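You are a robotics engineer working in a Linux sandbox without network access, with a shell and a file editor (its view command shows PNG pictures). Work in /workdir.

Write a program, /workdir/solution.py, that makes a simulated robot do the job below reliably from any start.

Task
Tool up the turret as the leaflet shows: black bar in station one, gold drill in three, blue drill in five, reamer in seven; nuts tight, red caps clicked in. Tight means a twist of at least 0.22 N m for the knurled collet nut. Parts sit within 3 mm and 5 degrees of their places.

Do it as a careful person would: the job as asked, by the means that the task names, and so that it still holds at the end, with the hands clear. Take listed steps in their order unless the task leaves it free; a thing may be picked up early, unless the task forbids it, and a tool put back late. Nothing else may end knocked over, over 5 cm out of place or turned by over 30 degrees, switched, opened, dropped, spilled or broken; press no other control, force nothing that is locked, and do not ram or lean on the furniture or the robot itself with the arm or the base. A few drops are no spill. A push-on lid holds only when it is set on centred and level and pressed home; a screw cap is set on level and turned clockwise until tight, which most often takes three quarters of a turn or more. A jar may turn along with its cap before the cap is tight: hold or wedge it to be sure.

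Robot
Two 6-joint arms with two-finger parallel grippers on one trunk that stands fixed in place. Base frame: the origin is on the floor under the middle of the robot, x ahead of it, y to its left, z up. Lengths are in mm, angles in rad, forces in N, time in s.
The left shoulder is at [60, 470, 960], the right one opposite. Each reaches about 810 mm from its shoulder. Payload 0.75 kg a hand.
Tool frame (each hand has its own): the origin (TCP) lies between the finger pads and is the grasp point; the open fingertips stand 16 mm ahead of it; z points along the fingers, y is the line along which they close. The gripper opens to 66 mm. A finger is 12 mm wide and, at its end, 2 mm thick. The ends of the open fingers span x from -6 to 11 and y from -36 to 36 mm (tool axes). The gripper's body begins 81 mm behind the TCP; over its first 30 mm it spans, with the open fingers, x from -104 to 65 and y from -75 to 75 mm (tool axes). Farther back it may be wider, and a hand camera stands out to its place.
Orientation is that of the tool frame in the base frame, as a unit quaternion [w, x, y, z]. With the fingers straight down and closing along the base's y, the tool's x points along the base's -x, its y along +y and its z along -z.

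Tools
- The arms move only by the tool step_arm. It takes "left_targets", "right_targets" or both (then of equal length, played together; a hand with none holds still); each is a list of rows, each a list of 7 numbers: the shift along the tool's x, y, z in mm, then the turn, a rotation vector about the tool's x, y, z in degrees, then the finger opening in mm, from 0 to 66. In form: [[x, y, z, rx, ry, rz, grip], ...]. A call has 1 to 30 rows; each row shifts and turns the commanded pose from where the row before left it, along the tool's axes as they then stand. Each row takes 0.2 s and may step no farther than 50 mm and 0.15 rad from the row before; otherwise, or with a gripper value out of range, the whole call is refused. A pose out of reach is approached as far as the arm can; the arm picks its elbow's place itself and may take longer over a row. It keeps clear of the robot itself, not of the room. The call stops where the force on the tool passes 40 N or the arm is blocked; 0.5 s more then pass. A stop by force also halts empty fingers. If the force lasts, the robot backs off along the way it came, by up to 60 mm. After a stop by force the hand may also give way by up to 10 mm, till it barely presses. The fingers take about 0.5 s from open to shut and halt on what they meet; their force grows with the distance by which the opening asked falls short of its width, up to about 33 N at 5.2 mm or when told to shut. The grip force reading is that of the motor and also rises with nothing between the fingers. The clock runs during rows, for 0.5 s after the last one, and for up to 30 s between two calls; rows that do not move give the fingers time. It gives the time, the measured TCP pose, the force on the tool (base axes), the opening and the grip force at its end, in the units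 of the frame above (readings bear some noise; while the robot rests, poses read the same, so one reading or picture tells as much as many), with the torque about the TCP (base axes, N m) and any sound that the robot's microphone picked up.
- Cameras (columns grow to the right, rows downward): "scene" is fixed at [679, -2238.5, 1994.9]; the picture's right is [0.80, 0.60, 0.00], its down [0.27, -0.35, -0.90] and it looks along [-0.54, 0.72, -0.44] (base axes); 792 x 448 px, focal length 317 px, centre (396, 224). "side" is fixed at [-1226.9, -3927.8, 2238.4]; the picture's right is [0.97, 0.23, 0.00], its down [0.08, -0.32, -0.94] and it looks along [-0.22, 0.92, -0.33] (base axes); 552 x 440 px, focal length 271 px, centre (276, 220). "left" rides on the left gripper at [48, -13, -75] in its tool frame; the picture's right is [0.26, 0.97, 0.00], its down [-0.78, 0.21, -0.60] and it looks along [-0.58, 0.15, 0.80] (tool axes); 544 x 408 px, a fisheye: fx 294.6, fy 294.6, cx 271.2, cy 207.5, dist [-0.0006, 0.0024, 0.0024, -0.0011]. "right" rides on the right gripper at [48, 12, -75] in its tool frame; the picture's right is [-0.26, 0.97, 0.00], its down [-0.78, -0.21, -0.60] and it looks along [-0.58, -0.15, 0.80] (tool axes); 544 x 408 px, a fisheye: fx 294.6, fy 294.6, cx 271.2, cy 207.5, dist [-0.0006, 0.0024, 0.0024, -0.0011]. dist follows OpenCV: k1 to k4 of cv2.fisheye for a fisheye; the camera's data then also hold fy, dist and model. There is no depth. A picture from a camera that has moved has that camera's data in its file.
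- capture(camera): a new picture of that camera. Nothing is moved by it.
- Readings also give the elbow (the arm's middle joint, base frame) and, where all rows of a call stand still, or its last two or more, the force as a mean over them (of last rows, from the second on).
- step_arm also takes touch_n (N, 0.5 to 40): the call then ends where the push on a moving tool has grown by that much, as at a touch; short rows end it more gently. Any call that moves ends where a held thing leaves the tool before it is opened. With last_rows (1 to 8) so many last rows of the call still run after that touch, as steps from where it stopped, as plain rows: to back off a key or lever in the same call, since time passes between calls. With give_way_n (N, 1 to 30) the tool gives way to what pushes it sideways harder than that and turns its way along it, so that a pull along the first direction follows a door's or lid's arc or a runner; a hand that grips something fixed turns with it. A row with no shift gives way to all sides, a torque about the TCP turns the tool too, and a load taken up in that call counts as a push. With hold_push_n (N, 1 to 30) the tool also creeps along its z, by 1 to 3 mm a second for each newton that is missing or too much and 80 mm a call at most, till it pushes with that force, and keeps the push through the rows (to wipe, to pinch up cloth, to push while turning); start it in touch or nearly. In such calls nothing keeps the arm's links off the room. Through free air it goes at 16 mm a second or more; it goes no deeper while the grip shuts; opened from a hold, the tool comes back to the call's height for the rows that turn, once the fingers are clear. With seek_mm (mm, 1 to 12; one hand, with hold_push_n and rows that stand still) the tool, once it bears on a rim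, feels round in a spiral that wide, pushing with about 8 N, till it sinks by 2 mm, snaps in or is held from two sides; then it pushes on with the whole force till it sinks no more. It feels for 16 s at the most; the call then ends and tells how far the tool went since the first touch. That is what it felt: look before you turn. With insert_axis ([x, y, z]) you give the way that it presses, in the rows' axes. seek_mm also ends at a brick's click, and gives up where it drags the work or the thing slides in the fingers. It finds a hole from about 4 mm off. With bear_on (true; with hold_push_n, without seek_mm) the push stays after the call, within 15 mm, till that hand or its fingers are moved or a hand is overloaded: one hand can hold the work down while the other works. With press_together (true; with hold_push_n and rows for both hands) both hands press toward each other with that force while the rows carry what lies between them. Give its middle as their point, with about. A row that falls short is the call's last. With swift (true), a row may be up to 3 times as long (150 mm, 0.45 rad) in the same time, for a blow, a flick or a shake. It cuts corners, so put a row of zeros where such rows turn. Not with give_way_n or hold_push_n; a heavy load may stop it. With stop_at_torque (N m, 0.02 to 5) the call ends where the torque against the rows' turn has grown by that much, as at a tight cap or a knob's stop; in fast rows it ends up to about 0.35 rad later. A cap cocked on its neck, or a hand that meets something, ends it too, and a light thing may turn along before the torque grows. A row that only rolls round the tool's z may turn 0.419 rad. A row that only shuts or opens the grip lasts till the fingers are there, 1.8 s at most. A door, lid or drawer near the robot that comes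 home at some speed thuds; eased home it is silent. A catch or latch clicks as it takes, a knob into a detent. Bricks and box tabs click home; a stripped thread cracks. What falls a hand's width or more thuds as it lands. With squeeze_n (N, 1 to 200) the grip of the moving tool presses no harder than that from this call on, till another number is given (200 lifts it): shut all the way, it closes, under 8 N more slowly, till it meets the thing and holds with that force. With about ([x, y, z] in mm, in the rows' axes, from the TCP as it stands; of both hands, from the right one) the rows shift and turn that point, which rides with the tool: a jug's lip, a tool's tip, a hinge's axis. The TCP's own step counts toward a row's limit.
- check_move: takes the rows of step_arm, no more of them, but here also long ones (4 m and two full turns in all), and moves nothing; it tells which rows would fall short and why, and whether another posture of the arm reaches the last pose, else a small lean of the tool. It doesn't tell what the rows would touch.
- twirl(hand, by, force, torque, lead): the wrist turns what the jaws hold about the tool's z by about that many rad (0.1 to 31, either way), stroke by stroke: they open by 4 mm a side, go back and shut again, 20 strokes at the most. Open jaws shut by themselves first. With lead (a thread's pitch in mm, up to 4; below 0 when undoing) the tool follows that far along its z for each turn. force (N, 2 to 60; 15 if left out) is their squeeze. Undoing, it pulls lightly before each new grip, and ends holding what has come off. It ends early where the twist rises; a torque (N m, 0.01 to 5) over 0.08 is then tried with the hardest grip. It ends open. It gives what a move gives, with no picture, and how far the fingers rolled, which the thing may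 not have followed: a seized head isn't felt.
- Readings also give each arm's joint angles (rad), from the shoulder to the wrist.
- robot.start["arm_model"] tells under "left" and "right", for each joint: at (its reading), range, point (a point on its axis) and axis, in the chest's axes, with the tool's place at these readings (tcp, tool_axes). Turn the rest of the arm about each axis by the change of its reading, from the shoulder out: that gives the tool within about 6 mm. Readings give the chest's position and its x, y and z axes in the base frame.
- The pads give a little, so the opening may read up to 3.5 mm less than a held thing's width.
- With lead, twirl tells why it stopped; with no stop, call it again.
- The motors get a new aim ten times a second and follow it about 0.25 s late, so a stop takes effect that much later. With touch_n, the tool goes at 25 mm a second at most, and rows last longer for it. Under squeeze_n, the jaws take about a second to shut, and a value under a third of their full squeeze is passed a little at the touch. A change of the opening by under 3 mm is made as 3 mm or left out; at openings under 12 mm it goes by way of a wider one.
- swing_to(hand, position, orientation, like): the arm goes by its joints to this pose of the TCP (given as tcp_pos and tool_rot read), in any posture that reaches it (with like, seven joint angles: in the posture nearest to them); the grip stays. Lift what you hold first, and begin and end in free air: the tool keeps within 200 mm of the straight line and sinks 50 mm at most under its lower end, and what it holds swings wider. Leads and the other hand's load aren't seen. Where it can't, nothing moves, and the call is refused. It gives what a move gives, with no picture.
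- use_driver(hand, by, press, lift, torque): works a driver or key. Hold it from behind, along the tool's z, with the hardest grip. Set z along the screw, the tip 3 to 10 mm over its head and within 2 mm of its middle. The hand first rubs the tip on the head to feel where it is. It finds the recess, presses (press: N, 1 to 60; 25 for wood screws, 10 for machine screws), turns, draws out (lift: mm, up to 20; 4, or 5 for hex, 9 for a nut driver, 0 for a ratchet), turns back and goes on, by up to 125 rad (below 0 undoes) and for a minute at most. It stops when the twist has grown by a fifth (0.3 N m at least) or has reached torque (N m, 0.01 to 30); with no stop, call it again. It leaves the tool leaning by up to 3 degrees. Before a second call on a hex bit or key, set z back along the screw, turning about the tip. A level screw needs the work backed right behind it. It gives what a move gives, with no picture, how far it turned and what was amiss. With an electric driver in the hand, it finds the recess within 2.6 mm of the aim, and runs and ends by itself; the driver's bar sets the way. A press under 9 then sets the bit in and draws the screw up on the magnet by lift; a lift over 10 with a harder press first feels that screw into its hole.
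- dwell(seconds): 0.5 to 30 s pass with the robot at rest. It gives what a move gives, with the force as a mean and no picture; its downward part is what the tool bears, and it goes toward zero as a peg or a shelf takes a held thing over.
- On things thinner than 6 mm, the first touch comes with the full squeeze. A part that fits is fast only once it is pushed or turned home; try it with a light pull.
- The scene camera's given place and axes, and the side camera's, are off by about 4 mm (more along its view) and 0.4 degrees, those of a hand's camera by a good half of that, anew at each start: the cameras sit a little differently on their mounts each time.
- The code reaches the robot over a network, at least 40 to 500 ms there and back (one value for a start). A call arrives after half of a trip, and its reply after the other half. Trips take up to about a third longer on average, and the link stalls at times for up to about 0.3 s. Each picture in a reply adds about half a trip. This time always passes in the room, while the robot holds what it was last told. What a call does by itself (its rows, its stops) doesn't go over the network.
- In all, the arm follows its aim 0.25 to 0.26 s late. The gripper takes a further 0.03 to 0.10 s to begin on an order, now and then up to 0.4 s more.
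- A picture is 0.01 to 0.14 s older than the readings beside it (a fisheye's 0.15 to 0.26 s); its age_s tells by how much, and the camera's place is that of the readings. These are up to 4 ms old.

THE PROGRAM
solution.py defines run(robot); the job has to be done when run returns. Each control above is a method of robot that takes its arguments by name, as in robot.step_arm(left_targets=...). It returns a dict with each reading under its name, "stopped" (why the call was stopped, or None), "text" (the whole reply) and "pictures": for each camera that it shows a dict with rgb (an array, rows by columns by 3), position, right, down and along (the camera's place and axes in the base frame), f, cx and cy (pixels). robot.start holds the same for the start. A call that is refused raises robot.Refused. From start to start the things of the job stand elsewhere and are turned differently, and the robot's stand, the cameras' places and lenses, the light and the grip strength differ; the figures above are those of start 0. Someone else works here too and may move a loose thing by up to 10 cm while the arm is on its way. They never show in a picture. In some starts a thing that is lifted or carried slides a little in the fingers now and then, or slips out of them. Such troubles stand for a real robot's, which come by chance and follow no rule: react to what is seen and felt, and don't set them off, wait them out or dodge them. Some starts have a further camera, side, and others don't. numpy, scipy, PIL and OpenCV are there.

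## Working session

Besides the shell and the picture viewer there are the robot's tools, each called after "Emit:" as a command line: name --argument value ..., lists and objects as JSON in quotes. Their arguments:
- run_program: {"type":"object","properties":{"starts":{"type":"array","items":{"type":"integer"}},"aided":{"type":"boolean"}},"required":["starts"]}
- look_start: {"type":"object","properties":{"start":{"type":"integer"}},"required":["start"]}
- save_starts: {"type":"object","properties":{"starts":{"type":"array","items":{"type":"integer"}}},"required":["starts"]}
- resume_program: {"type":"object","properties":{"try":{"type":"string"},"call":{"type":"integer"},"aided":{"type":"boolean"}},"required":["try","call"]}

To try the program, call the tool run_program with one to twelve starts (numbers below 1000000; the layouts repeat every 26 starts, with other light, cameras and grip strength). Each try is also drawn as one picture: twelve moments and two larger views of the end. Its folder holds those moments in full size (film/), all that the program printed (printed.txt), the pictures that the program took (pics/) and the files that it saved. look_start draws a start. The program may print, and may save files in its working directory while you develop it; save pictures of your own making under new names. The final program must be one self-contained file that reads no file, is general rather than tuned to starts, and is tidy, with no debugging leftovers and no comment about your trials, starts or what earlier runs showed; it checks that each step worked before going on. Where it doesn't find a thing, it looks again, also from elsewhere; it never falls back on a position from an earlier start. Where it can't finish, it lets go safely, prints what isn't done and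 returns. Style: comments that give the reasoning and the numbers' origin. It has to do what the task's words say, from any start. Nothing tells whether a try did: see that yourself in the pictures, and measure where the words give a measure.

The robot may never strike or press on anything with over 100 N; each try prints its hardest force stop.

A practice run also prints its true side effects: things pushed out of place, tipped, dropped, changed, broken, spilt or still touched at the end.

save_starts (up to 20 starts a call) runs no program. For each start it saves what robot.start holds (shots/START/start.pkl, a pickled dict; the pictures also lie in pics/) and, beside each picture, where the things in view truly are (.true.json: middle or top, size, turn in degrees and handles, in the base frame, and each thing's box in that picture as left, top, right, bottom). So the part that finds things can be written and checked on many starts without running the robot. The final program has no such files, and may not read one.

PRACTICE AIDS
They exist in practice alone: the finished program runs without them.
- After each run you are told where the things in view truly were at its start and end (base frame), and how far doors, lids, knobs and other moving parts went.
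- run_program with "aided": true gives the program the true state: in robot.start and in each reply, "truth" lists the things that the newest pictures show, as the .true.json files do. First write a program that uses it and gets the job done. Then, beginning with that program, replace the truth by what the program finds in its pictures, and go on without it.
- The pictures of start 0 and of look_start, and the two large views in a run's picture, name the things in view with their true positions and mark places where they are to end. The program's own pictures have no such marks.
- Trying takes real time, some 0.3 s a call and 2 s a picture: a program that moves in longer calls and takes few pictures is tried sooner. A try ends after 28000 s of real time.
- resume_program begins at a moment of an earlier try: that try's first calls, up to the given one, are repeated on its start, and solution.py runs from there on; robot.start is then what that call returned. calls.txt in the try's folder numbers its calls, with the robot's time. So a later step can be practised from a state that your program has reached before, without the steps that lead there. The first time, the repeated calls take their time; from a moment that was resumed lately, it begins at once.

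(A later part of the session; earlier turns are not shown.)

```bash
cd /workdir; cat src/h_eyes.py; cat xlog.py; cat ex14.py; cat res.sh; cat exres.py
```

```text
# ------------------------------------------------------------------------------------ looking
TABLE_HEIGHT = 740.0  # only to begin the search with; the pictures then give the true one
SEATED = np.diag(spread([0.8, 0.8, 0.4], 1.0) ** 2)
PRESENT = 0.33  # the least merit of a part that is looked for in one place only
PARKED = np.array([0.0, -0.55, 2.0, 0.0, 1.6, 0.0])


class Scout:
    """Takes pictures, and keeps the calibration and the list of parts up to date."""

    def __init__(self, rig):
        self.rig, self.calibration = rig, rig.calibration
        self.parts = []
        self.leaflet = Pose([190.0, 0, 0])  # until it is found: the hands keep high till then
        self.wood = {hand: None for hand in HANDS}
        self.calibrated = False
        self.looked_into = []  # the places from which a part has seemed to be gone

    @property
    def bench(self):
        return self.calibration.bench

    def solids(self, without=()):
        if not self.calibration.sightings:
            return []
        return room_solids(self.bench, self.leaflet) + [
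            rod for part in self.parts if part.pose and part not in without for rod in part.solids()]

    def travel(self, hand, goal, rest=0, without=()):
        self.rig.travel(hand, goal, self.solids(without), rest)

    def park(self, hand):
        if np.abs(self.rig.arms[hand].q - PARKED).max() > 0.1:
            self.travel(hand, PARKED)

    def fit_mount(self, view):
        """Finds from the fingers how the camera sits on the hand."""
        mount, edges = MOUNTS[view.hand], finger_edges(view.opening)
        view.mask_fingers(mount)
        doubt = np.diag(spread([2, 2, 3], 0.25) ** 2)
        fits = [fit_camera(view, mount, doubt, edges, (10, 6, 3, 2), mount.shifted(shift), masked=False)
                for shift in (np.zeros(3), *(2.5 * np.eye(3)), *(-2.5 * np.eye(3)))]
        mount, (information, _), agrees, _ = max(fits, key=lambda fit: fit[2])
        if agrees > 0.6:
            self.calibration.add_mount(view.hand, mount, information)

    def camera_from_turret(self, view):
        """A first pose for a camera that may be some degrees off, from the ring of stations."""
        calibration = self.calibration
        known = bool(calibration.sightings)
        found = find_turret(view, TURRET_TOP + (self.bench.p[2] if known else TABLE_HEIGHT))
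        if found is None:
            return None
        pixels, numbers, middle = found
        if not known:
            calibration.put_bench(middle - UP * TURRET_TOP)
        expected, doubt = calibration.predict(view.hand, view.q)
        points, prior, camera = self.bench(np.array([station(n) for n in numbers])), np.linalg.inv(doubt), expected
        for _ in range(8):
            seen = view.project(points, camera)
            J = np.stack([(view.project(points, camera.nudged(1e-4 * e)) - seen).ravel() / 1e-4 for e in np.eye(6)], 1)
            pull = J.T @ (pixels - seen).ravel() + prior @ camera.step_to(expected)
            camera = camera.nudged(np.linalg.solve(J.T @ J + prior, pull))
        return camera

    def look(self, hand):
        """Takes a picture and works out where the camera truly was."""
        calibration, view = self.calibration, self.rig.picture(hand)
        count = sum(sighting[0] == hand for sighting in calibration.sightings)
        if count < 3:
            self.fit_mount(view)
        mount = calibration.mounts[hand]
        view.mask_fingers(mount)
        view.place(calibration.predict(hand, view.q)[0], mount)
        start = self.camera_from_turret(view) if count < 3 else view.camera
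        if start is None:
            return view
        view.place(start, mount)
        expected, doubt = calibration.predict(hand, view.q)
        load = self.rig.arms[hand].load
        held = load.solids(view.tool @ load.grasp) if load else []
        view.blockers = [Balls("other arm", self.rig.balls(OTHER[hand]))]
        parts = [rod for part in self.parts if part.pose for rod in part.solids()]
        edges = visible_fixture_edges(view, self.bench, parts + held + view.blockers)
        if len(edges) >= 40:
            camera, evidence, agrees, _ = fit_camera(view, expected, doubt, edges,
                                                     (8, 6, 4, 3, 2) if count < 6 else (5, 3, 2), start)
            if agrees > 0.45:
                calibration.add(hand, view.q, camera, *evidence)
                view.place(camera, mount)
                view.anchored = True
        view.backdrop = Backdrop(view, self.bench, room_solids(self.bench, self.leaflet) + held, self.wood[hand])
        self.wood[hand] = view.backdrop.wood
        return view

    def for_arm(self, view, pose):
        """A pose seen in a view, as the arm's readings would have it: what they are still off by drops out."""
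        return self.calibration.tool(view.hand, view.q) @ view.tool.inv() @ pose

    def viewpoint(self, hand, target, distance, towards, lean):
        """The posture from which the target is seen clear of the fingers, if the arm has one."""
        mount, R = self.calibration.mounts[hand], aimed(towards, lean)
        sight = R @ mount.R @ unit([0.0, -0.27, 1.0])  # above the fingertips in the picture
        q = self.calibration.joints(hand, Pose(target - distance * sight - R @ mount.p, R))
        return q if usable(hand, q) else None

    def look_at(self, hand, target, distance, swing=0.0, leans=range(8, 70, 8)):
        """A picture of the target with the first of the leans that the arm can manage; None if there is none."""
        towards, solids = heading(target - SHOULDER[hand]) + MIRROR[hand] * swing, self.solids()
        for lean in leans:
            q = self.viewpoint(hand, target, distance, towards, lean * DEG)
            if q is not None and strain(q) < 3 and clearance(self.rig.balls(hand, q), solids) > 25:
                self.travel(hand, q, rest=1)
                return self.look(hand)
        return None

    def find_bench(self):
        """Looks for the turret from high up, then calibrates each arm on it from all round."""
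        for hand in HANDS:
            self.park(hand)
        for hand in HANDS:
            for x, y in ((480, 0), (480, -200), (400, 150), (620, -100)):
                guess = self.bench.p if self.calibration.sightings else np.array([x, MIRROR[hand] * y, TABLE_HEIGHT])
                view = self.look_at(hand, guess + UP * TURRET_TOP, 370, y / 1000, (12, 20, 28, 36))
                if view and view.anchored:
                    break
            else:
                raise Trouble("the turret was not found")
            for distance, swing, lean in ((330, -45, 15), (310, 40, 15), (300, 0, 45), (280, -70, 10), (280, 20, 0)):
                for share in (1.0, 0.5):
                    if self.look_at(hand, self.bench(UP * TURRET_TOP), distance, share * swing * DEG, range(lean, 50, 8)):
                        break
            self.park(hand)
        self.calibrated = True

    def survey(self, distance, swing):
        """Pictures of the whole table top, each place in three or more."""
        views = []
        for hand in HANDS:
            self.park(OTHER[hand])
            for row, y in enumerate((460, 280, 100)):
                for x in (-155, 20, 190)[::(-1) ** row]:
                    target = self.bench([x, -MIRROR[hand] * y, 0])
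                    views.append(self.look_at(hand, target, distance, swing))
        return [view for view in views if view]

    def close_ups(self, target):
        """Pictures of a place from three sides, each from as near as the handier arm can get."""
        hand = min(HANDS, key=lambda hand: norm(target - SHOULDER[hand]))
        self.park(OTHER[hand])
        views = [next(filter(None, (self.look_at(hand, target, distance, swing) for distance in (190, 240, 300))), None)
                 for swing in (-0.8, 0.0, 0.8)]
        return [view for view in views if view]

    def round_turret(self):
        """Pictures of the turret from all the sides that the arms can see it from."""
        views = []
        for hand in HANDS:
            self.park(OTHER[hand])
            for swing in (-0.7, 0.0, 0.7):
                views.append(self.look_at(hand, self.bench(UP * 110), 290, swing, (40, 32, 24, 48, 16)))
        return [view for view in views if view]

    def find_leaflet(self, views):
        for view in views:
            view.backdrop = Backdrop(view, self.bench, fixture_solids(self.bench), self.wood[view.hand])
        self.leaflet = leaflet_place(views, self.bench)

    def find_loose(self, views, slots, effort):
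        """Finds the parts that are missing from the list; slots are the poses that tools may stand in."""
        for view in views:
            view.backdrop = Backdrop(view, self.bench, self.solids(), self.wood[view.hand])
        for fit in find_tools([kind for kind in self.missing() if kind in TOOLS], slots, views, self.solids()):
            self.parts.append(Part(fit.kind, fit.pose))
        search = Search(self, views)
        search.standing()
        search.fallen(effort)

    def missing(self):
        kinds = list(KIT)
        for part in self.parts:
            kinds.remove(part.kind)
        return kinds

    def refit(self, part, views, doubt):
        """Fits a part where it is believed to be."""
        return Fit(part.kind, part.pose, doubt, views, self.solids([part]), (7, 4, 3, 2))

    def is_gone(self, part, views):
        """Whether the views show that a part is no longer in its seat."""
        near = views_of(part.middle, views, self.solids([part]))
        fit = near and self.refit(part, near, SEATED)
        # Something unknown may hide it in some of the views, so a single good one is enough.
        return fit and fit.count > 80 and fit.merit < 0.2 and all(self.refit(part, [view], SEATED).merit < SURE for view in near)

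    def confirm(self, part, views):
        """Makes sure that a loose part is where it was, and sharpens its pose."""
        kind, solids = part.kind, self.solids([part])
        fit, turned = (fit_at_rest(kind, pose, views, self.bench, solids) for pose in (part.pose, kind.end_for_end(part.pose)))
        if fit.merit < PRESENT:
            raise Trouble(f"the {kind.name} is not where it was")
        if kind.stands and credit(turned) > credit(fit) + 0.05:
            part.pose = turned.pose
            raise Surprise(f"the {kind.name} is the other way round")
        part.pose = fit.pose

    def check_unmoved(self, view):
        """Someone else may have moved a part: where it stood, the view then shows the bare bench."""
        for part in self.parts:
            if part.step or not part.pose or any(norm(part.middle - spot) < 10 for spot in self.looked_into):
                continue
            core = part.pose(part.kind.core)
            bare = sample(view.backdrop.evidence, view.project(core) / 2, cv2.INTER_NEAREST) < 0
            if bare.mean() > 0.7 and (bare & ~hidden(self.solids([part]), view.camera.p, core)).mean() > 0.7:
                # Steel on a steel rack looks bare too, but there its colour is still right.
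                fit = self.refit(part, [view], STANDING)
                if fit.agrees < PRESENT and fit.coloured < 0.3:
                    self.looked_into.append(part.middle)
                    raise Trouble(f"a {part.kind.name} has been moved")


import pickle,time,resource
resource.setrlimit(resource.RLIMIT_DATA,(1_200_000_000,)*2)
np.set_printoptions(precision=1,suppress=True,linewidth=200)
LOGF=open('log.txt','w')
ROBOT=[None]
def log(*a): print(*a,file=LOGF,flush=True)
class Spy:
    def __init__(s,robot): s._r=robot; s.start=robot.start; s.Refused=robot.Refused; s.n=0; s.last=robot.start; s.truth=[]; s.O=None; ROBOT[0]=s; s.moves=[]
    def __getattr__(s,name):
        def f(**k):
            r=getattr(s._r,name)(**k); s.n+=1; s.last=r
            if name=='capture': s.truth=r.get('truth') or []
            if r.get('stopped') or r.get('heard'): log('      !!',s.n,r.get('stopped'),r.get('heard'))
            if s.O is None:
                d=[t for t in s.truth if t['name']=='twist drill']
                if d: d=d[0]['centre'];s.O=np.array([round((d[0]-60)/5)*5,round((d[1]+192.5)/10)*10,740.])
            return r
        return f
SAVED=[];SERVO=[]
def wrap_method(cls,name):
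    def deco(fn):
        old=getattr(cls,name)
        setattr(cls,name,lambda self,*a,**k: fn(old,self,*a,**k))
    return deco
@wrap_method(Scout,'look')
def _(old,self,hand):
    v=old(self,hand);B=self.bench.inv();R=ROBOT[0];load=self.rig.arms[hand].load
    pic=dict(R.last['pictures'][hand]);pic['jpg']=cv2.imencode('.jpg',pic.pop('rgb'),[cv2.IMWRITE_JPEG_QUALITY,96])[1]
    SAVED.append(dict(hand=hand,pic=pic,q=v.q,opening=v.opening,anchored=v.anchored,camera=P2(B@v.camera),
        mount=P2(self.calibration.mounts[hand]),bench=P2(self.bench),call=R.n,truth=R.truth,O=R.O,
        parts=[(p.kind.name,P2(B@p.pose)) for p in self.parts if p.pose],held=(load.kind.name,P2(load.grasp)) if load else None,
        other=B(v.blockers[0].points) if v.blockers else None,otherr=v.blockers[0].radii if v.blockers else None))
    v.index=len(SAVED)-1
    return v
def save_views(): pickle.dump(SAVED,open('views.pkl','wb'));pickle.dump(SERVO,open('servo.pkl','wb'))
KN={'boring holder':BORING_HOLDER,'collet holder':COLLET_HOLDER,'reducing sleeve':SLEEVE,'spring collet':COLLET,'knurled collet nut':NUT,'blanking cap':CAP,'twist drill':GOLD_DRILL,'boring bar':BLACK_BAR,'reamer':REAMER,'short spot drill':BLUE_DRILL}
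KINDS={k.name:k for k in KN.values()}
def vs_truth(sc,kind,pose):
    R=ROBOT[0]
    c=[t for t in R.truth if KN.get(t['name']) is kind]
    if not c or R.O is None: return ''
    p=sc.bench.inv()(pose(UP*kind.length/2))+R.O
    t=min(c,key=lambda t:norm(t['centre']-p));return 'T%s t%d/%d y%d'%(np.array(t['centre'])-p,t['tilt'],angle_between(pose.R[:,2],UP)/DEG+.5,t['yaw'])
@wrap_method(Rig,'follow')
def _(old,self,hand,path,*a,**k):
    arm=self.arms[hand];q0,aim,way=arm.q.copy(),arm.aim,arm.way.copy()
    try: old(self,hand,path,*a,**k)
    finally: SERVO.append(dict(hand=hand,q0=q0,aim=aim,way0=way,way=arm.way.copy(),goal=path[-1],n=len(path),q=arm.q.copy(),k=k,call=ROBOT[0].n,F=arm.force,M=arm.moment,load=arm.load and arm.load.kind.name))
@wrap_method(Scout,'confirm')
def _(old,self,part,views):
    p0=part.pose;f,g=(fit_at_rest(part.kind,p,views,self.bench,self.solids([part])) for p in (p0,part.kind.end_for_end(p0)))
    log('  confirm v',[v.index for v in views],[int(v.anchored) for v in views],'a%.2f c%.2f flip%.2f'%(f.agrees,f.coloured,credit(g)-credit(f)),'d',f.pose.p-p0.p,vs_truth(self,part.kind,f.pose))
    old(self,part,views)
@wrap_method(Carry,'take')
def _(old,self,site,ap):
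    log('TAKE',self.kind.name,self.hand,'lean %.0f h%.0f spin %.0f open %.0f cost %.1f'%(self.hold.lean/DEG,self.hold.height,ap.spin/DEG,ap.opening,ap.cost)+' STEEP'*ap.steep,self.scout.bench.inv()(site.pose.p),'lift',site.lift,'call',ROBOT[0].n,'t',self.rig.reply['time'])
    old(self,site,ap)
@wrap_method(Carry,'bring_over')
def _(old,self,site,ap):
    log(' PUT',self.scout.bench.inv()(site.pose.p),'spin %.0f cost %.1f'%(ap.spin/DEG,ap.cost)+' STEEP'*ap.steep,'lift',site.lift,'w',self.arm.opening,'call',ROBOT[0].n)
    old(self,site,ap)
@wrap_method(Carry,'look')
def _(old,self,*a):
    g=self.part.grasp;f=old(self,*a);g2=self.part.grasp;v=self.view
    log('  look%s v%d%s'%('@' if a else '',v.index,'' if v.anchored else '(free)'),'a%.2f n%d'%(f.agrees,f.count),'dfoot',v.tool.R@(g2.p-g.p),'dax %.1f'%(angle_between(g.R[:,2],g2.R[:,2])/DEG),'corr',self.scout.for_arm(v,v.tool).p-v.tool.p,
        *(['off',(v.tool@g2).p-self.site.mouth.point] if a else []),vs_truth(self.scout,self.kind,v.tool@g2))
    SAVED[-1]['held']=(self.kind.name,P2(g2))
    return f
@wrap_method(Carry,'find_mouth')
def _(old,self,m,pt):
    p=old(self,m,pt)
    if m and m.part: log('  mouth',p-pt,'a%.2f'%self.scout.refit(m.part,[self.view],SEATED).agrees,vs_truth(self.scout,m.part.kind,m.part.pose.shifted(p-pt)))
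    return p
TRACE=[None]
@wrap_method(Rig,'shift')
def _(old,self,hand,move):
    old(self,hand,move)
    if TRACE[0]: TRACE[0]()
def traced(name,ref):
    @wrap_method(Carry,name)
    def _(old,self,*a):
        out=[]
        def f():
            m=self.foot()-ref(self,*a);out.append('%.1f,%.1f,%.1f(%.0f)'%(*m,self.arm.lead[2]))
        f();TRACE[0]=f;r=None
        try: r=old(self,*a)
        finally: TRACE[0]=None;log('   '+name,r,' '.join(out),'F',self.arm.force,'lead',self.arm.lead,'call',ROBOT[0].n)
        return r
traced('feel_down',lambda s,p,*a:p);traced('lower',lambda s,l,*a:np.r_[(s.site.pose.p if s.site else s.foot())[:2],l]);traced('click_in',lambda s:s.site.pose.p)
@wrap_method(Job,'fit_at')
def _(old,self,step,views,*a):
    f=old(self,step,views,*a)
    if len(views)==1 or f.merit>.4: log(' AT',step,'v',[v.index for v in views],'a%.2f c%.2f n%d'%(f.agrees,f.coloured,f.count),self.scout.bench.inv()(f.pose.p)-station(step.number)*[1,1,0],'home',step.is_home(self.scout.bench,f.pose),vs_truth(self.scout,step.kind,f.pose),'t',self.rig.reply['time'])
    return f
@wrap_method(Job,'review')
def _(old,self,views):
    for step in self.steps:
      if step.part:
        near=views_of(step.part.middle,views,self.scout.solids([step.part]));f=near and self.scout.refit(step.part,near,SEATED)
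        if f: REV.append('%s%d %.2f/%d'%(step.kind.name[:3],step.number,f.merit,f.count))
    old(self,views)
    log('REVIEW',' '.join(REV));REV.clear()
REV=[]
@wrap_method(Job,'take_stock')
def _(old,self):
    old(self);log('STOCK missing',[k.name for k in self.scout.missing()],'odd',[(p.kind.name,self.scout.bench.inv()(p.middle).round(),round(angle_between(p.pose.R[:,2],UP)/DEG)) for p in self.loose if angle_between(p.pose.R[:,2],UP)>3*DEG],'call',ROBOT[0].n)
@wrap_method(Job,'set_aside')
def _(old,self,part,*a):
    log('ASIDE',part.kind.name);r=old(self,part,*a);log('ASIDE',r);return r
_print=print
def print(*a,**k):
    if 'file' in k: return _print(*a,**k)
    _print(*a,**k);log('PRINT',*a,'call',ROBOT[0].n)
    import sys,traceback
    if sys.exc_info()[0] and not isinstance(sys.exc_info()[1],Trouble): log('CRASH',traceback.format_exc())
@wrap_method(Spanner,'arrive')
def _(old,self):
    log('SPANNER',self.hand,'lean %.0f spin %.0f stroke %.0f off %.0f'%(self.hold.lean/DEG,self.spin/DEG,self.stroke/DEG,wrap(self.spin-self.stroke/2-heading(self.nut.pose.p-SHOULDER[self.hand]))/DEG),'call',ROBOT[0].n);old(self)
    log('   ',vs_truth(self.scout,NUT,self.nut.pose),'w',self.arm.opening,rel_yaw(self),'q',(self.arm.q/DEG).round())
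def rel_yaw(sp,capture=False):
    R=ROBOT[0]
    if not R.truth: return ''
    if capture: R.capture(camera=sp.hand)
    p=sp.scout.bench.inv()(sp.nut.pose.p)+R.O;out={t['name'][0]:t for t in R.truth if t['name'] in('collet holder','knurled collet nut') and norm((np.array(t['centre'])-p)[:2])<12}
    n,h=out.get('k'),out.get('c')
    return '[h%s rel %s t%s z%s]'%(h and h['yaw'],n and h and round((n['yaw']-h['yaw']+180)%360-180,1),n and n['tilt'],n and n['centre'][2])
SW=[]
@wrap_method(Spanner,'swing')
def _(old,self,a,b,*r,**k):
    old(self,a,b,*r,**k);arm=self.arm
    if self.side: SW.append((a!=b,self.side,self.twist(),norm(arm.force),-arm.force@unit(cross(UP,self.nut.pose.p-SHOULDER[self.hand]))))
    elif arm.grip==0 and a!=b:
        log('   swing got %.1f'%(wrap(heading(self.rig.tool(self.hand).R[:,1])-heading(self.tool(b).R[:,1]))/DEG),self.rig.tool(self.hand)(self.hold.pad)-self.tool(b)(self.hold.pad),'F',arm.force,'tw %.2f'%self.twist())
@wrap_method(Spanner,'wedged_stroke')
def _(old,self,side):
    SW.clear();r=None
    try: r=old(self,side);return r
    finally:
        ramp=[s for s in SW if not s[0]];go=[s for s in SW if s[0]]
        log('   wedge',r and '%.2f'%r,'lead %.2f tw0 %.2f push %.0f>%.0f maxF %.0f'%(SW[-1][1],ramp[-1][2],ramp[-1][4],SW[-1][4],max(s[3] for s in SW)) if ramp else '',' '.join('%.2f'%s[2] for s in go),'w',self.arm.opening,rel_yaw(self,True),'call',ROBOT[0].n)
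def dump_state(job,tag):
    R=ROBOT[0];pickle.dump(dict(get_state(job),O=R.O),open(f'state_{tag}.pkl','wb'));log('STATE',tag,'call',R.n,'t',job.rig.reply['time'])
def load_state(job,path):
    st=pickle.load(open(path,'rb'));set_state(job,st);ROBOT[0].O=st['O']
COUNT=[0]
@wrap_method(Job,'do')
def _(old,self,step):
    dump_state(self,str(COUNT[0]));COUNT[0]+=1;log('DO',step,step.number,'f',step.failures);old(self,step)
@wrap_method(Carry,'drag')
def _(old,self,other,end):
    B=self.scout.bench.inv();log('DRAG',other.kind.name,B(other.pose.p),B(end),'call',ROBOT[0].n);old(self,other,end);log('DRAGGED',B(other.pose.p))
_shove=shove
def shove(scout,part,hand,first,shift):
    log('SHOVE',part.kind.name,hand,scout.bench.inv()(first.p),first.R[:,2],shift,'call',ROBOT[0].n);_shove(scout,part,hand,first,shift)
_makeshift=makeshift
def makeshift(rig,site):
    r=_makeshift(rig,site);log('MAKESHIFT',site.kind.name,len(site.holds));return r
@wrap_method(Scout,'close_ups')
def _(old,self,t):
    r=old(self,t);log('CLOSE',self.bench.inv()(t),[v.index for v in r]);return r
_run=run
def run(robot):
    global MOST_FAILURES
    MOST_FAILURES=4
    try: _run(Spy(robot))
    finally: save_views()
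#!/bin/bash
# res.sh run state nsteps
printf "\nSTATE_PATH='/workdir/runs/$1/state_$2.pkl';N_STEPS=$3\n" > /workdir/resarg.py
cd /workdir; python3 build.py state.py xlog.py resarg.py ${4:-exres.py}; grep "^STATE $2 " runs/$1/log.txt
def run(robot):
    R=Spy(robot);job=Job(R);load_state(job,STATE_PATH)
    try:
        for _ in range(N_STEPS):
            step=next(s for s in job.steps if s.ready and not s.done)
            job.do(step)
    except Trouble as t: print('TROUBLE',t)
    finally: save_views()
```

```bash
cd /workdir; grep -n -B14 -A14 "does not come up" runs/064_start225/log.txt | cut -c1-260 | head -90; cat t102.py
```

```text
52-DO the collet holder of station 7 7 f 0
53-TAKE collet holder left lean 40 h65 spin 80 open 48 cost 1.2 [138.5 162.8  -0.1] lift 27.0 call 206 t 325.1
54-  confirm v [48, 49] [1, 1] a0.68 c1.00 flip-0.43 d [ 0.7  0.1 -0.1] T[-0.9  0.2  0.5] t0/0 y-175
55-  look v50 a0.66 n194 dfoot [ 1.5 -1.7  0.8] dax 0.7 corr [ 0.1 -0.   0. ] T[-0.3 -0.1  0.9] t1/1 y-175
56- PUT [ 0.  83.  25.5] spin 285 cost 0.5 lift 62.0 w 31.2 call 225
57-  look v51 a0.68 n200 dfoot [-1.1  2.4  0.2] dax 2.6 corr [0.2 0.1 0.3] T[0.2 0.  0.6] t1/3 y161
58-   feel_down True 2.4,-2.5,17.1(0) 1.6,-1.7,13.7(-2) 1.4,-0.7,10.2(-1) 0.6,-0.2,7.8(-1) 1.2,-0.6,8.3(-3) 2.3,-0.7,7.8(-5) 2.6,-0.4,6.6(-7) 1.8,0.1,4.4(-7) 1.5,0.6,2.8(-1) 0.9,1.1,0.9(-1) 1.7,0.7,1.2(-3) 2.0,0.8,-0.2(-4) 1.9,-0.5,-0.2(-2) 1.2,-0.6,-1.7(-3) 1
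59-   lower None 0.2,-0.4,30.7(0) 0.3,-0.9,22.7(-2) 0.7,-1.8,15.8(-3) 1.3,-2.8,8.2(-2) 1.8,-3.3,1.5(-2) 2.1,-3.8,1.1(-3) 2.4,-4.3,0.7(-5) F [-1.3  2.7  8.7] lead [-0.3  0.7 -5.1] call 251
60- AT the collet holder of station 7 v [52] a0.69 c1.00 n214 [-0.6  0.5 26. ] home True T[0.3 0.  0.3] t0/1 y161 t 389.4
61-STATE 5 call 256 t 389.4
62-DO the collet holder of station 3 3 f 0
63-TAKE collet holder right lean 50 h74 spin 150 open 48 cost 5.9 [135.5  88.6  -0.2] lift 22.0 call 256 t 389.4
64-  confirm v [53, 54] [1, 1] a0.71 c1.00 flip-0.39 d [-0.5 -0.1  0.1] T[-0.   0.5  0.4] t0/0 y158
65-      !! 272 stopped in row 1 (right hand): the force on the tool passed its limit at 40 N (the readings are from after the stop); the commanded pose is now the measured one None
66:PRINT At the collet holder of station 3: the collet holder does not come up. call 276
67-      !! 279 stopped in row 1 (right hand): the force on the tool passed its limit at 40 N (the readings are from after the stop); the commanded pose is now the measured one None
68-      !! 285 stopped in row 1 (right hand): the force on the tool passed its limit at 40 N (the readings are from after the stop); the commanded pose is now the measured one None
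69:PRINT Putting down the collet holder: the collet holder does not come up. call 287
70-      !! 290 stopped in row 1 (right hand): the force on the tool passed its limit at 40 N (the readings are from after the stop); the commanded pose is now the measured one None
71-      !! 296 stopped in row 1 (right hand): the force on the tool passed its limit at 40 N (the readings are from after the stop); the commanded pose is now the measured one None
72:PRINT Putting down the collet holder: the collet holder does not come up. call 298
73-      !! 302 stopped in row 1 (right hand): the force on the tool passed its limit at 40 N (the readings are from after the stop); the commanded pose is now the measured one None
74:PRINT Putting down the collet holder: the collet holder does not come up. call 308
75-   lower None 0.0,0.0,20.3(0) 0.0,0.0,23.6(-13) 0.0,0.0,26.8(-26) F [ 3.1  3.7 -7.4] lead [ -2.8  -3.  -26.2] call 310
76-REVIEW red2 0.78/367 red4 0.79/598 red6 0.79/529 red8 0.78/349 col7 0.70/1003
77-CLOSE [151.6 190.8  23.3] [73, 74, 75]
78-STOCK missing [] odd [('collet holder', array([152., 191.,  23.]), 91)] call 359
79-STATE 6 call 359 t 553.9
80-DO the collet holder of station 3 3 f 1
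81-MAKESHIFT collet holder 0
82-PRINT At the collet holder of station 3: there is no way to fetch it. call 364
83-REVIEW red2 0.77/542 red4 0.76/590 red6 0.78/544 red8 0.78/478 col7 0.60/617
84-CLOSE [151.9 190.7  23.1] [94, 95, 96]
85-STOCK missing [] odd [('collet holder', array([152., 191.,  23.]), 90)] call 409
86-STATE 7 call 409 t 803.0
87-DO the collet holder of station 3 3 f 2
88-MAKESHIFT collet holder 0
from dev import *
import re,os
for d in sorted(glob.glob('runs/0[56]*')):
    if not os.path.exists(d+'/servo.pkl'): continue
    S=pickle.load(open(d+'/servo.pkl','rb'))
    for i,s in enumerate(S):
        if i and s.get('load') and not S[i-1].get('load') and s['q0'][2]<0.9 and 'holder' in s['load']:
            seq=[];h=s['hand']
            for t in S[i:i+9]:
                if t['n']>2 or t['k']: break
                seq.append('%.0f(%.0f|%.0f)'%(forward(h,t['q']).p[2]-forward(h,s['q0']).p[2],t['F'][2],norm(t['F'][:2])))
            print(d[5:],h[0],s['load'][:3],s['q0'][[1,2,4]].round(2),'Fz0 %.0f'%S[i-1]['F'][2],' '.join(seq))
```

```bash
cd /workdir; grep -n -B8 -A14 "v126" runs/064_start226/log.txt | cut -c1-300; cat dev.py; cat t73.py; sed -n 1,140p src/d_parts.py
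```

```text
238-   lower None -0.6,1.2,32.8(0) -0.5,1.5,24.0(-1) -0.4,1.2,16.8(-3) -0.8,1.6,7.5(-1) -0.8,1.0,-0.1(-0) -0.5,1.5,-1.0(-2) 0.5,2.2,-1.2(-5) 1.3,2.8,-1.4(-8) F [-5.9 -6.7 11.8] lead [-1.8 -1.5 -7.6] call 1145
239- AT the blue drill of station 5 v [122] a0.62 c1.00 n57 [-0.   0.5 66.8] home True T[ 0.  -0.5 -0.8] t0/0 y-164 t 1702.2
240-STATE 17 call 1151 t 1702.2
241-DO the black bar of station 1 1 f 0
242-TAKE black bar right lean 30 h52 spin 230 open 28 cost 0.4 [  60.2 -247.6    3.8] lift 52.0 call 1151 t 1702.2
243-  confirm v [123, 124] [1, 1] a0.75 c1.00 flip-0.00 d [0.2 0.1 0.1] T[-0.3  0.5  1.1] t0/0 y-90
244-  look v125 a0.76 n93 dfoot [-0.1  0.2  1.1] dax 0.3 corr [-0.2 -0.2  0.2] T[-0.2  0.3  0.5] t1/1 y-90
245- PUT [-82.9  -0.1  67.6] spin 50 cost 0.0 lift 62.0 w 10.8 call 1168
246:  look v126 a0.60 n91 dfoot [ -8.  -11.5 -18. ] dax 10.4 corr [-0.1  0.3 -0. ] T[ -5.9  -6.6 -23.9] t21/10 y28
247-  mouth [-0.5  0.1  0.1] a0.64 T[ 0.3 -0.1 -0.2] t0/0 y-86
248-   feel_down True 0.6,1.3,15.6(0) 0.1,1.7,13.6(-3) 0.6,2.5,12.2(-6) 1.1,3.3,12.2(-10) 1.5,3.6,12.1(-14) 1.7,3.8,12.1(-18) 0.5,1.1,12.4(-18) -0.3,-0.2,12.1(-18) -0.4,-0.5,12.2(-18) -0.4,-0.6,12.2(-18) -0.3,-0.5,12.5(-18) -0.3,-0.6,12.5(-18) -0.3,-0.8,12.5(-18) -1.3,-5.0,7.3(-13) -0.8,-6.0,-0.1(5)
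249-   lower None 3.1,-1.6,33.5(0) 5.1,1.6,29.8(-6) 5.1,3.1,21.6(-8) 5.2,3.6,12.1(-1) 5.3,4.1,4.3(-2) 5.7,4.9,0.7(-1) 6.0,5.2,-1.8(-1) 7.2,4.9,-4.4(-0) 7.7,5.4,-5.5(-2) 7.9,5.6,-7.6(-3) 7.8,5.9,-10.7(0) F [-1.5 -1.1  7.8] lead [0. 0. 0.] call 1200
250-      !! 1202 None thud, thud
251- AT the black bar of station 1 v [127] a0.25 c0.51 n76 [ 0.1 -0.2 67.4] home True  t 1768.3
252-PRINT At the black bar of station 1: it is not seen in its seat. call 1204
253-REVIEW red2 0.75/121 red4 0.78/562 red6 0.77/465 red8 0.76/308 col7 0.64/311 col3 0.73/363 rea7 0.71/287 gol3 0.61/323 col7 0.64/540 col3 0.69/497 bor1 0.74/248 blu5 0.68/108
254-REVIEW red2 0.77/232 red4 0.79/582 red6 0.76/550 red8 0.76/420 col7 0.67/501 col3 0.73/493 rea7 0.69/365 gol3 0.64/384 col7 0.65/657 col3 0.73/604 bor5 0.75/245 bor1 0.74/459 blu5 0.66/249
255-REVIEW red2 0.75/525 red4 0.79/582 red6 0.76/550 red8 0.76/582 col7 0.67/512 col3 0.74/461 rea7 0.72/347 gol3 0.64/393 col7 0.62/651 col3 0.75/604 bor5 0.75/493 bor1 0.74/459 blu5 0.69/286
256-STOCK missing ['black bar'] odd [] call 1325
257-STATE 18 call 1325 t 2335.1
258-DO the black bar of station 1 1 f 1
259-PRINT At the black bar of station 1: it is not to be found. call 1325
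260-REVIEW red2 0.78/484 red4 0.75/237 red6 0.75/236 red8 0.76/484 col7 0.61/257 col3 0.72/258 rea7 0.74/234 gol3 0.57/246 col7 0.63/368 col3 0.69/236 bor5 0.75/373 bor1 0.72/390 blu5 0.67/232
import glob,pickle,sys,time,json
for f in sorted(glob.glob('/workdir/src/*.py')): exec(compile(open(f).read(),f,'exec'))
from mont import mont
np.set_printoptions(precision=2,suppress=True,linewidth=200)
def given(p): return Pose(p['position'],Rotation.from_matrix(np.array([p['right'],p['down'],p['along']]).T).as_matrix())
def mounts_of(S): return {h:forward(h,np.array(S['arm_model'][h]['at'])[REAL_JOINTS]).inv()@given(S['pictures'][h]) for h in HANDS}
def load(run):
    L=pickle.load(open(f'runs/{run}/log.pkl','rb'));S=L[0][2];M=mounts_of(S);V=[]
    for n,k,r in L:
        for h,p in r['pictures'].items():
            if h in HANDS:
                q=np.array(r[h+'_joint angles'])[REAL_JOINTS]
                v=View(h,p,q,r[h+'_gripper_width']);v.given=given(p);v.reply=r;V.append(v)
    return S,M,V
def draw(v,E=None,cam=None,s=1.8,gamma=1,mask=False,col=(0,255,0)):
    im=cv2.resize((255*(v.rgb[...,::-1]/255)**gamma).astype(np.uint8),None,fx=s,fy=s,interpolation=cv2.INTER_CUBIC)
    if mask:
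        m=cv2.resize(v.free*255,im.shape[1::-1]);im[cv2.Canny(m,50,100)>0]=(0,0,255)
    if E is not None: dots(im,v,E.points,cam,s,col)
    return im
def dots(im,v,X,cam=None,s=1.8,col=(0,255,0)):
    for u in (v.project(X,cam)+.5)*s-.5:
        if np.abs(u).max()<5000: cv2.circle(im,(int(round(u[0]*8)),int(round(u[1]*8))),6,col,-1,cv2.LINE_AA,3)
def views(run):
    out=[]
    for d in pickle.load(open(f'runs/{run}/views.pkl','rb')):
        d['pic']=dict(d['pic'],rgb=cv2.imdecode(d['pic']['jpg'],1)) if 'jpg' in d['pic'] else d['pic'];v=View(d['hand'],d['pic'],d['q'],d['opening']);v.mount=Pose(*d['mount']);v.place(Pose(*d['camera']),v.mount);v.mask_fingers(v.mount);v.anchored=d['anchored'];v.d=d
        v.blockers=[Balls('o',np.c_[d['other'],d['otherr']])] if d.get('other') is not None else []
        out.append(v)
    return out
def crop(v,c,half=45,size=300,gamma=.8):
    """virtual pinhole looking at c, upright"""
    z=unit(c-v.camera.p);x=unit(cross(z,UP)) if abs(z[2])<.999 else np.array([0,1.,0]);y=cross(z,x)
    g=(np.arange(size)+.5)/size*2*half-half
    P=c+g[None,:,None]*x+g[:,None,None]*y
    im=sample(v.rgb,v.project(P),cv2.INTER_CUBIC)
    d=norm(c-v.camera.p)
    def pr(X):
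        Y=X-v.camera.p;k=d/(Y@z);return (np.stack([Y@x*k,Y@y*k],-1)+half)/(2*half)*size-.5
    return (255*(im[...,::-1]/255)**gamma).astype(np.uint8).copy(),pr
def pts(im,U,col=(0,255,0),r=5):
    for u in U:
        if np.abs(u).max()<5000: cv2.circle(im,(int(round(u[0]*8)),int(round(u[1]*8))),r,col,-1,cv2.LINE_AA,3)
KN={'boring holder':BORING_HOLDER,'collet holder':COLLET_HOLDER,'reducing sleeve':SLEEVE,'spring collet':COLLET,'knurled collet nut':NUT,'blanking cap':CAP,'twist drill':GOLD_DRILL,'boring bar':BLACK_BAR,'reamer':REAMER,'short spot drill':BLUE_DRILL}
def truth_of(V):
    T={(t['name'],tuple(t['centre'])):t for v in V for t in v.d['truth'] or []}
    d=[t for t in T.values() if t['name']=='twist drill'][0]['centre']
    O=np.array([round((d[0]-60)/5)*5,round((d[1]+192.5)/10)*10,740.])
    return [dict(t,c=np.array(t['centre'])-O,kind=KN.get(t['name']),foot=t['foot_top_z'][0]-740) for t in T.values()]
from dev import *
S=pickle.load(open(f'runs/{sys.argv[1]}/servo.pkl','rb'));a,b=map(int,sys.argv[2:4])
np.set_printoptions(precision=1)
for s in S:
    if a<=s['call']<=b:
        h=s['hand'];p0,g,p=(forward(h,s[k]).p for k in('q0','goal','q'))
        print(s['call'],'z0 %.0f'%p0[2],'want',g-p0,'got',p-p0,'dq want',((s['goal']-s['q0'])*1e3).round()[[1,2,4]],'got',((s['q']-s['q0'])*1e3).round()[[1,2,4]],'q',s['q'][[1,2,4]].round(2).tolist(),'F',s['F'].round())


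# ---------------------------------------------------------------------------------- the parts
class Kind:
    """A turned part. Its own frame has the origin at the foot and z along the axis.

    sections lists, from the foot up, each one's top, its radius at the bottom and at the top.
    grips are the heights to hold it at, best first; coloured is the stretch that has its colour.
    bore is the radius of the hole in its top, foot_bore that of a different one in its foot.
    """

    def __init__(self, name, colour, sections, bore, grips, coloured=None, foot_bore=0):
        self.name, self.colour, self.grips, self.bore, self.foot_bore = name, colour, grips, bore, foot_bore
        tops = [top for top, _, _ in sections]
        self.sections = [(low, *section) for low, section in zip([0.0] + tops, sections)]
        self.length = tops[-1]
        self.coloured = coloured or (0.0, self.length)
        self.radius = max(r for _, _, r in sections)
        self.stands = self.length < 10 * self.radius_at(0)  # what is more slender needs a hole to stand in

    def radius_at(self, z):
        low, top, first, last = next((s for s in self.sections if z <= s[1]), self.sections[-1])
        return first + (last - first) * (z - low) / (top - low)

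    def rods(self, pose):
        return [Rod(self.name, pose(UP * low), pose.R[:, 2], top - low, max(first, last))
                for low, top, first, last in self.sections]

    @cached_property
    def balls(self):
        out = []
        for low, top, first, last in self.sections:
            size = min(6.0, (top - low) / 2)
            ring = max(first, last) - size
            for z in np.linspace(low + size, top - size, math.ceil((top - low) / (1.6 * size))):
                out += [(*(ring * flat(a))[:2], z, size)
                        for a in np.linspace(0, 2 * math.pi, 1 + round(4.5 * ring / size), endpoint=False)]
        return np.array(out)

    @cached_property
    def core(self):
        """Points that lie inside the outline from any side."""
        return np.array([UP * z + 0.55 * self.radius_at(z) * flat(1.7 * k)
                         for k, z in enumerate(np.linspace(self.coloured[0] + 3, self.coloured[1] - 3, 40))])

    def lying_axis(self, towards):
        """The axis of the part as it lies on its side, with its top end towards that heading."""
        slants = np.arange(50, 111) * DEG
        heights = [self.resting(about_y(a)[:, 2], np.zeros(3))(UP * self.balance)[2] for a in slants]
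        return about_z(towards) @ about_y(slants[np.argmin(heights)])[:, 2]

    @cached_property
    def balance(self):
        """The height of its centre of mass."""
        return np.average([(low + top) / 2 for low, top, _, _ in self.sections],
                          weights=[(top - low) * (first + last) ** 2 for low, top, first, last in self.sections])

    @cached_property
    def mass(self):
        """Roughly, in kg, as if it were solid steel."""
        return 7.85e-6 * math.pi * sum((top - low) * ((first + last) / 2) ** 2 for low, top, first, last in self.sections)

    def end_for_end(self, pose):
        return pose @ Pose(UP * self.length, about_y(math.pi))

    def lowest(self, pose):
        """The part's lowest point; on end, the middle of its lower face."""
        axis = pose.R[:, 2]
        down = unit(axis * axis[2] - UP) * (abs(axis[2]) < 0.9999)
        return min((pose.p + z * axis + r * down for low, top, first, last in self.sections
                    for z, r in ((low, first), (top, last))), key=lambda point: point[2])

    def resting(self, axis, place):
        """The pose with this axis that has the middle over the place and the lowest point on its level."""
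        pose = Pose(place - axis * self.length / 2, along(axis))
        return pose.shifted(UP * (place[2] - self.lowest(pose)[2]))

    def edges(self, pose, eye, spacing=2.0):
        """The rims and the outline as they show from the eye, in the base frame."""
        eye = pose.inv()(eye)
        found = []
        for i, (low, top, first, last) in enumerate(self.sections):
            below = self.sections[i - 1][3] if i else 0.0
            above = self.sections[i + 1][2:] if i + 1 < len(self.sections) else (0.0, 0.0)
            # A rim shows where the part steps in, or where a chamfer begins.
            for z, r, next_r in ((low, first, below), (top, last, min(above))):
                if r > next_r + 1:
                    found.append(Edges.circle(UP * z, r, round(2 * math.pi * r / spacing)))
            # Where the line of sight grazes the section, be it a cylinder or a cone.
            grazing = (first + (last - first) * (eye[2] - low) / (top - low)) / (norm(eye[:2]) + 1e-9)
            if abs(grazing) < 0.95 and top - low > 3:
                for side in (-1, 1):
                    out = flat(heading(eye) + side * math.acos(grazing))
                    found.append(Edges.line(first * out + UP * (low + 1), last * out + UP * (top - 1), spacing))
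        for z, r, faces_eye in ((self.length, self.bore, eye[2] > self.length), (0.0, self.foot_bore, eye[2] < 0)):
            if r and faces_eye:
                found.append(Edges.circle(UP * z, r, round(2 * math.pi * r / spacing), 1))
        edges = Edges.joined(found)
        body = [Rod(self.name, UP * low, UP, top - low, min(first, last)) for low, top, first, last in self.sections]
        on_bore = edges.side.any(1)
        return edges[on_bore | ~hidden(body, eye, edges.points, -0.15)].moved(pose)


# Measured from close pictures; the diameters also by shutting the fingers on them.
SHANK = 36.5
BORING_HOLDER = Kind("boring holder", "black", [(SHANK, 9.75, 9.75), (70, 22.8, 22.8)], 9.9, [54, 67, 19, 8], (SHANK, 70))
COLLET_HOLDER = Kind("collet holder", "steel", [(SHANK, 9.75, 9.75), (53.8, 23, 23), (75.5, 15.9, 15.9)], 12.9, [65, 48, 74, 19, 8])
SLEEVE = Kind("reducing sleeve", "brass", [(29, 9.5, 9.5), (39, 15, 15)], 6.2, [38.5, 34, 42])
COLLET = Kind("spring collet", "steel", [(28, 9.3, 12), (36.3, 12, 12), (38, 12, 10.7)], 6.2, [36, 39.5])
NUT = Kind("collet nut", "black", [(25.8, 21, 21)], 8.9, [15, 23], foot_bore=16.4)
CAP = Kind("red cap", "red", [(14.5, 9.0, 9.4), (26, 15.2, 15.2), (27.6, 15.2, 13.5)], 0, [25.5, 20.5, 29, 5])
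GOLD_DRILL = Kind("gold drill", "brass", [(108.5, 5.8, 5.8), (112, 5.8, 0.5)], 0, [52, 74, 100])
BLACK_BAR = Kind("black bar", "black", [(98, 5.8, 5.8)], 0, [52, 70, 85])
REAMER = Kind("reamer", "steel", [(102, 5.8, 5.8)], 0, [52, 74, 95])
BLUE_DRILL = Kind("blue drill", "blue", [(74.5, 5.8, 5.8), (80, 5.8, 0.5)], 0, [52, 68])
TOOLS = [GOLD_DRILL, BLACK_BAR, REAMER, BLUE_DRILL]
KIT = 4 * [CAP] + 2 * [COLLET_HOLDER, COLLET, NUT, BORING_HOLDER, SLEEVE] + TOOLS


class Part:
    def __init__(self, kind, pose):
        self.kind = kind
        self.pose = pose  # None while it is held or lost
        self.grasp = None  # its pose in the frame of the tool that holds it
        self.step = None  # the step of the job that it has been fitted in

    @property
    def middle(self):
        return self.pose(UP * self.kind.length / 2)

    def solids(self, pose=None):
        return self.kind.rods(pose or self.pose)
```

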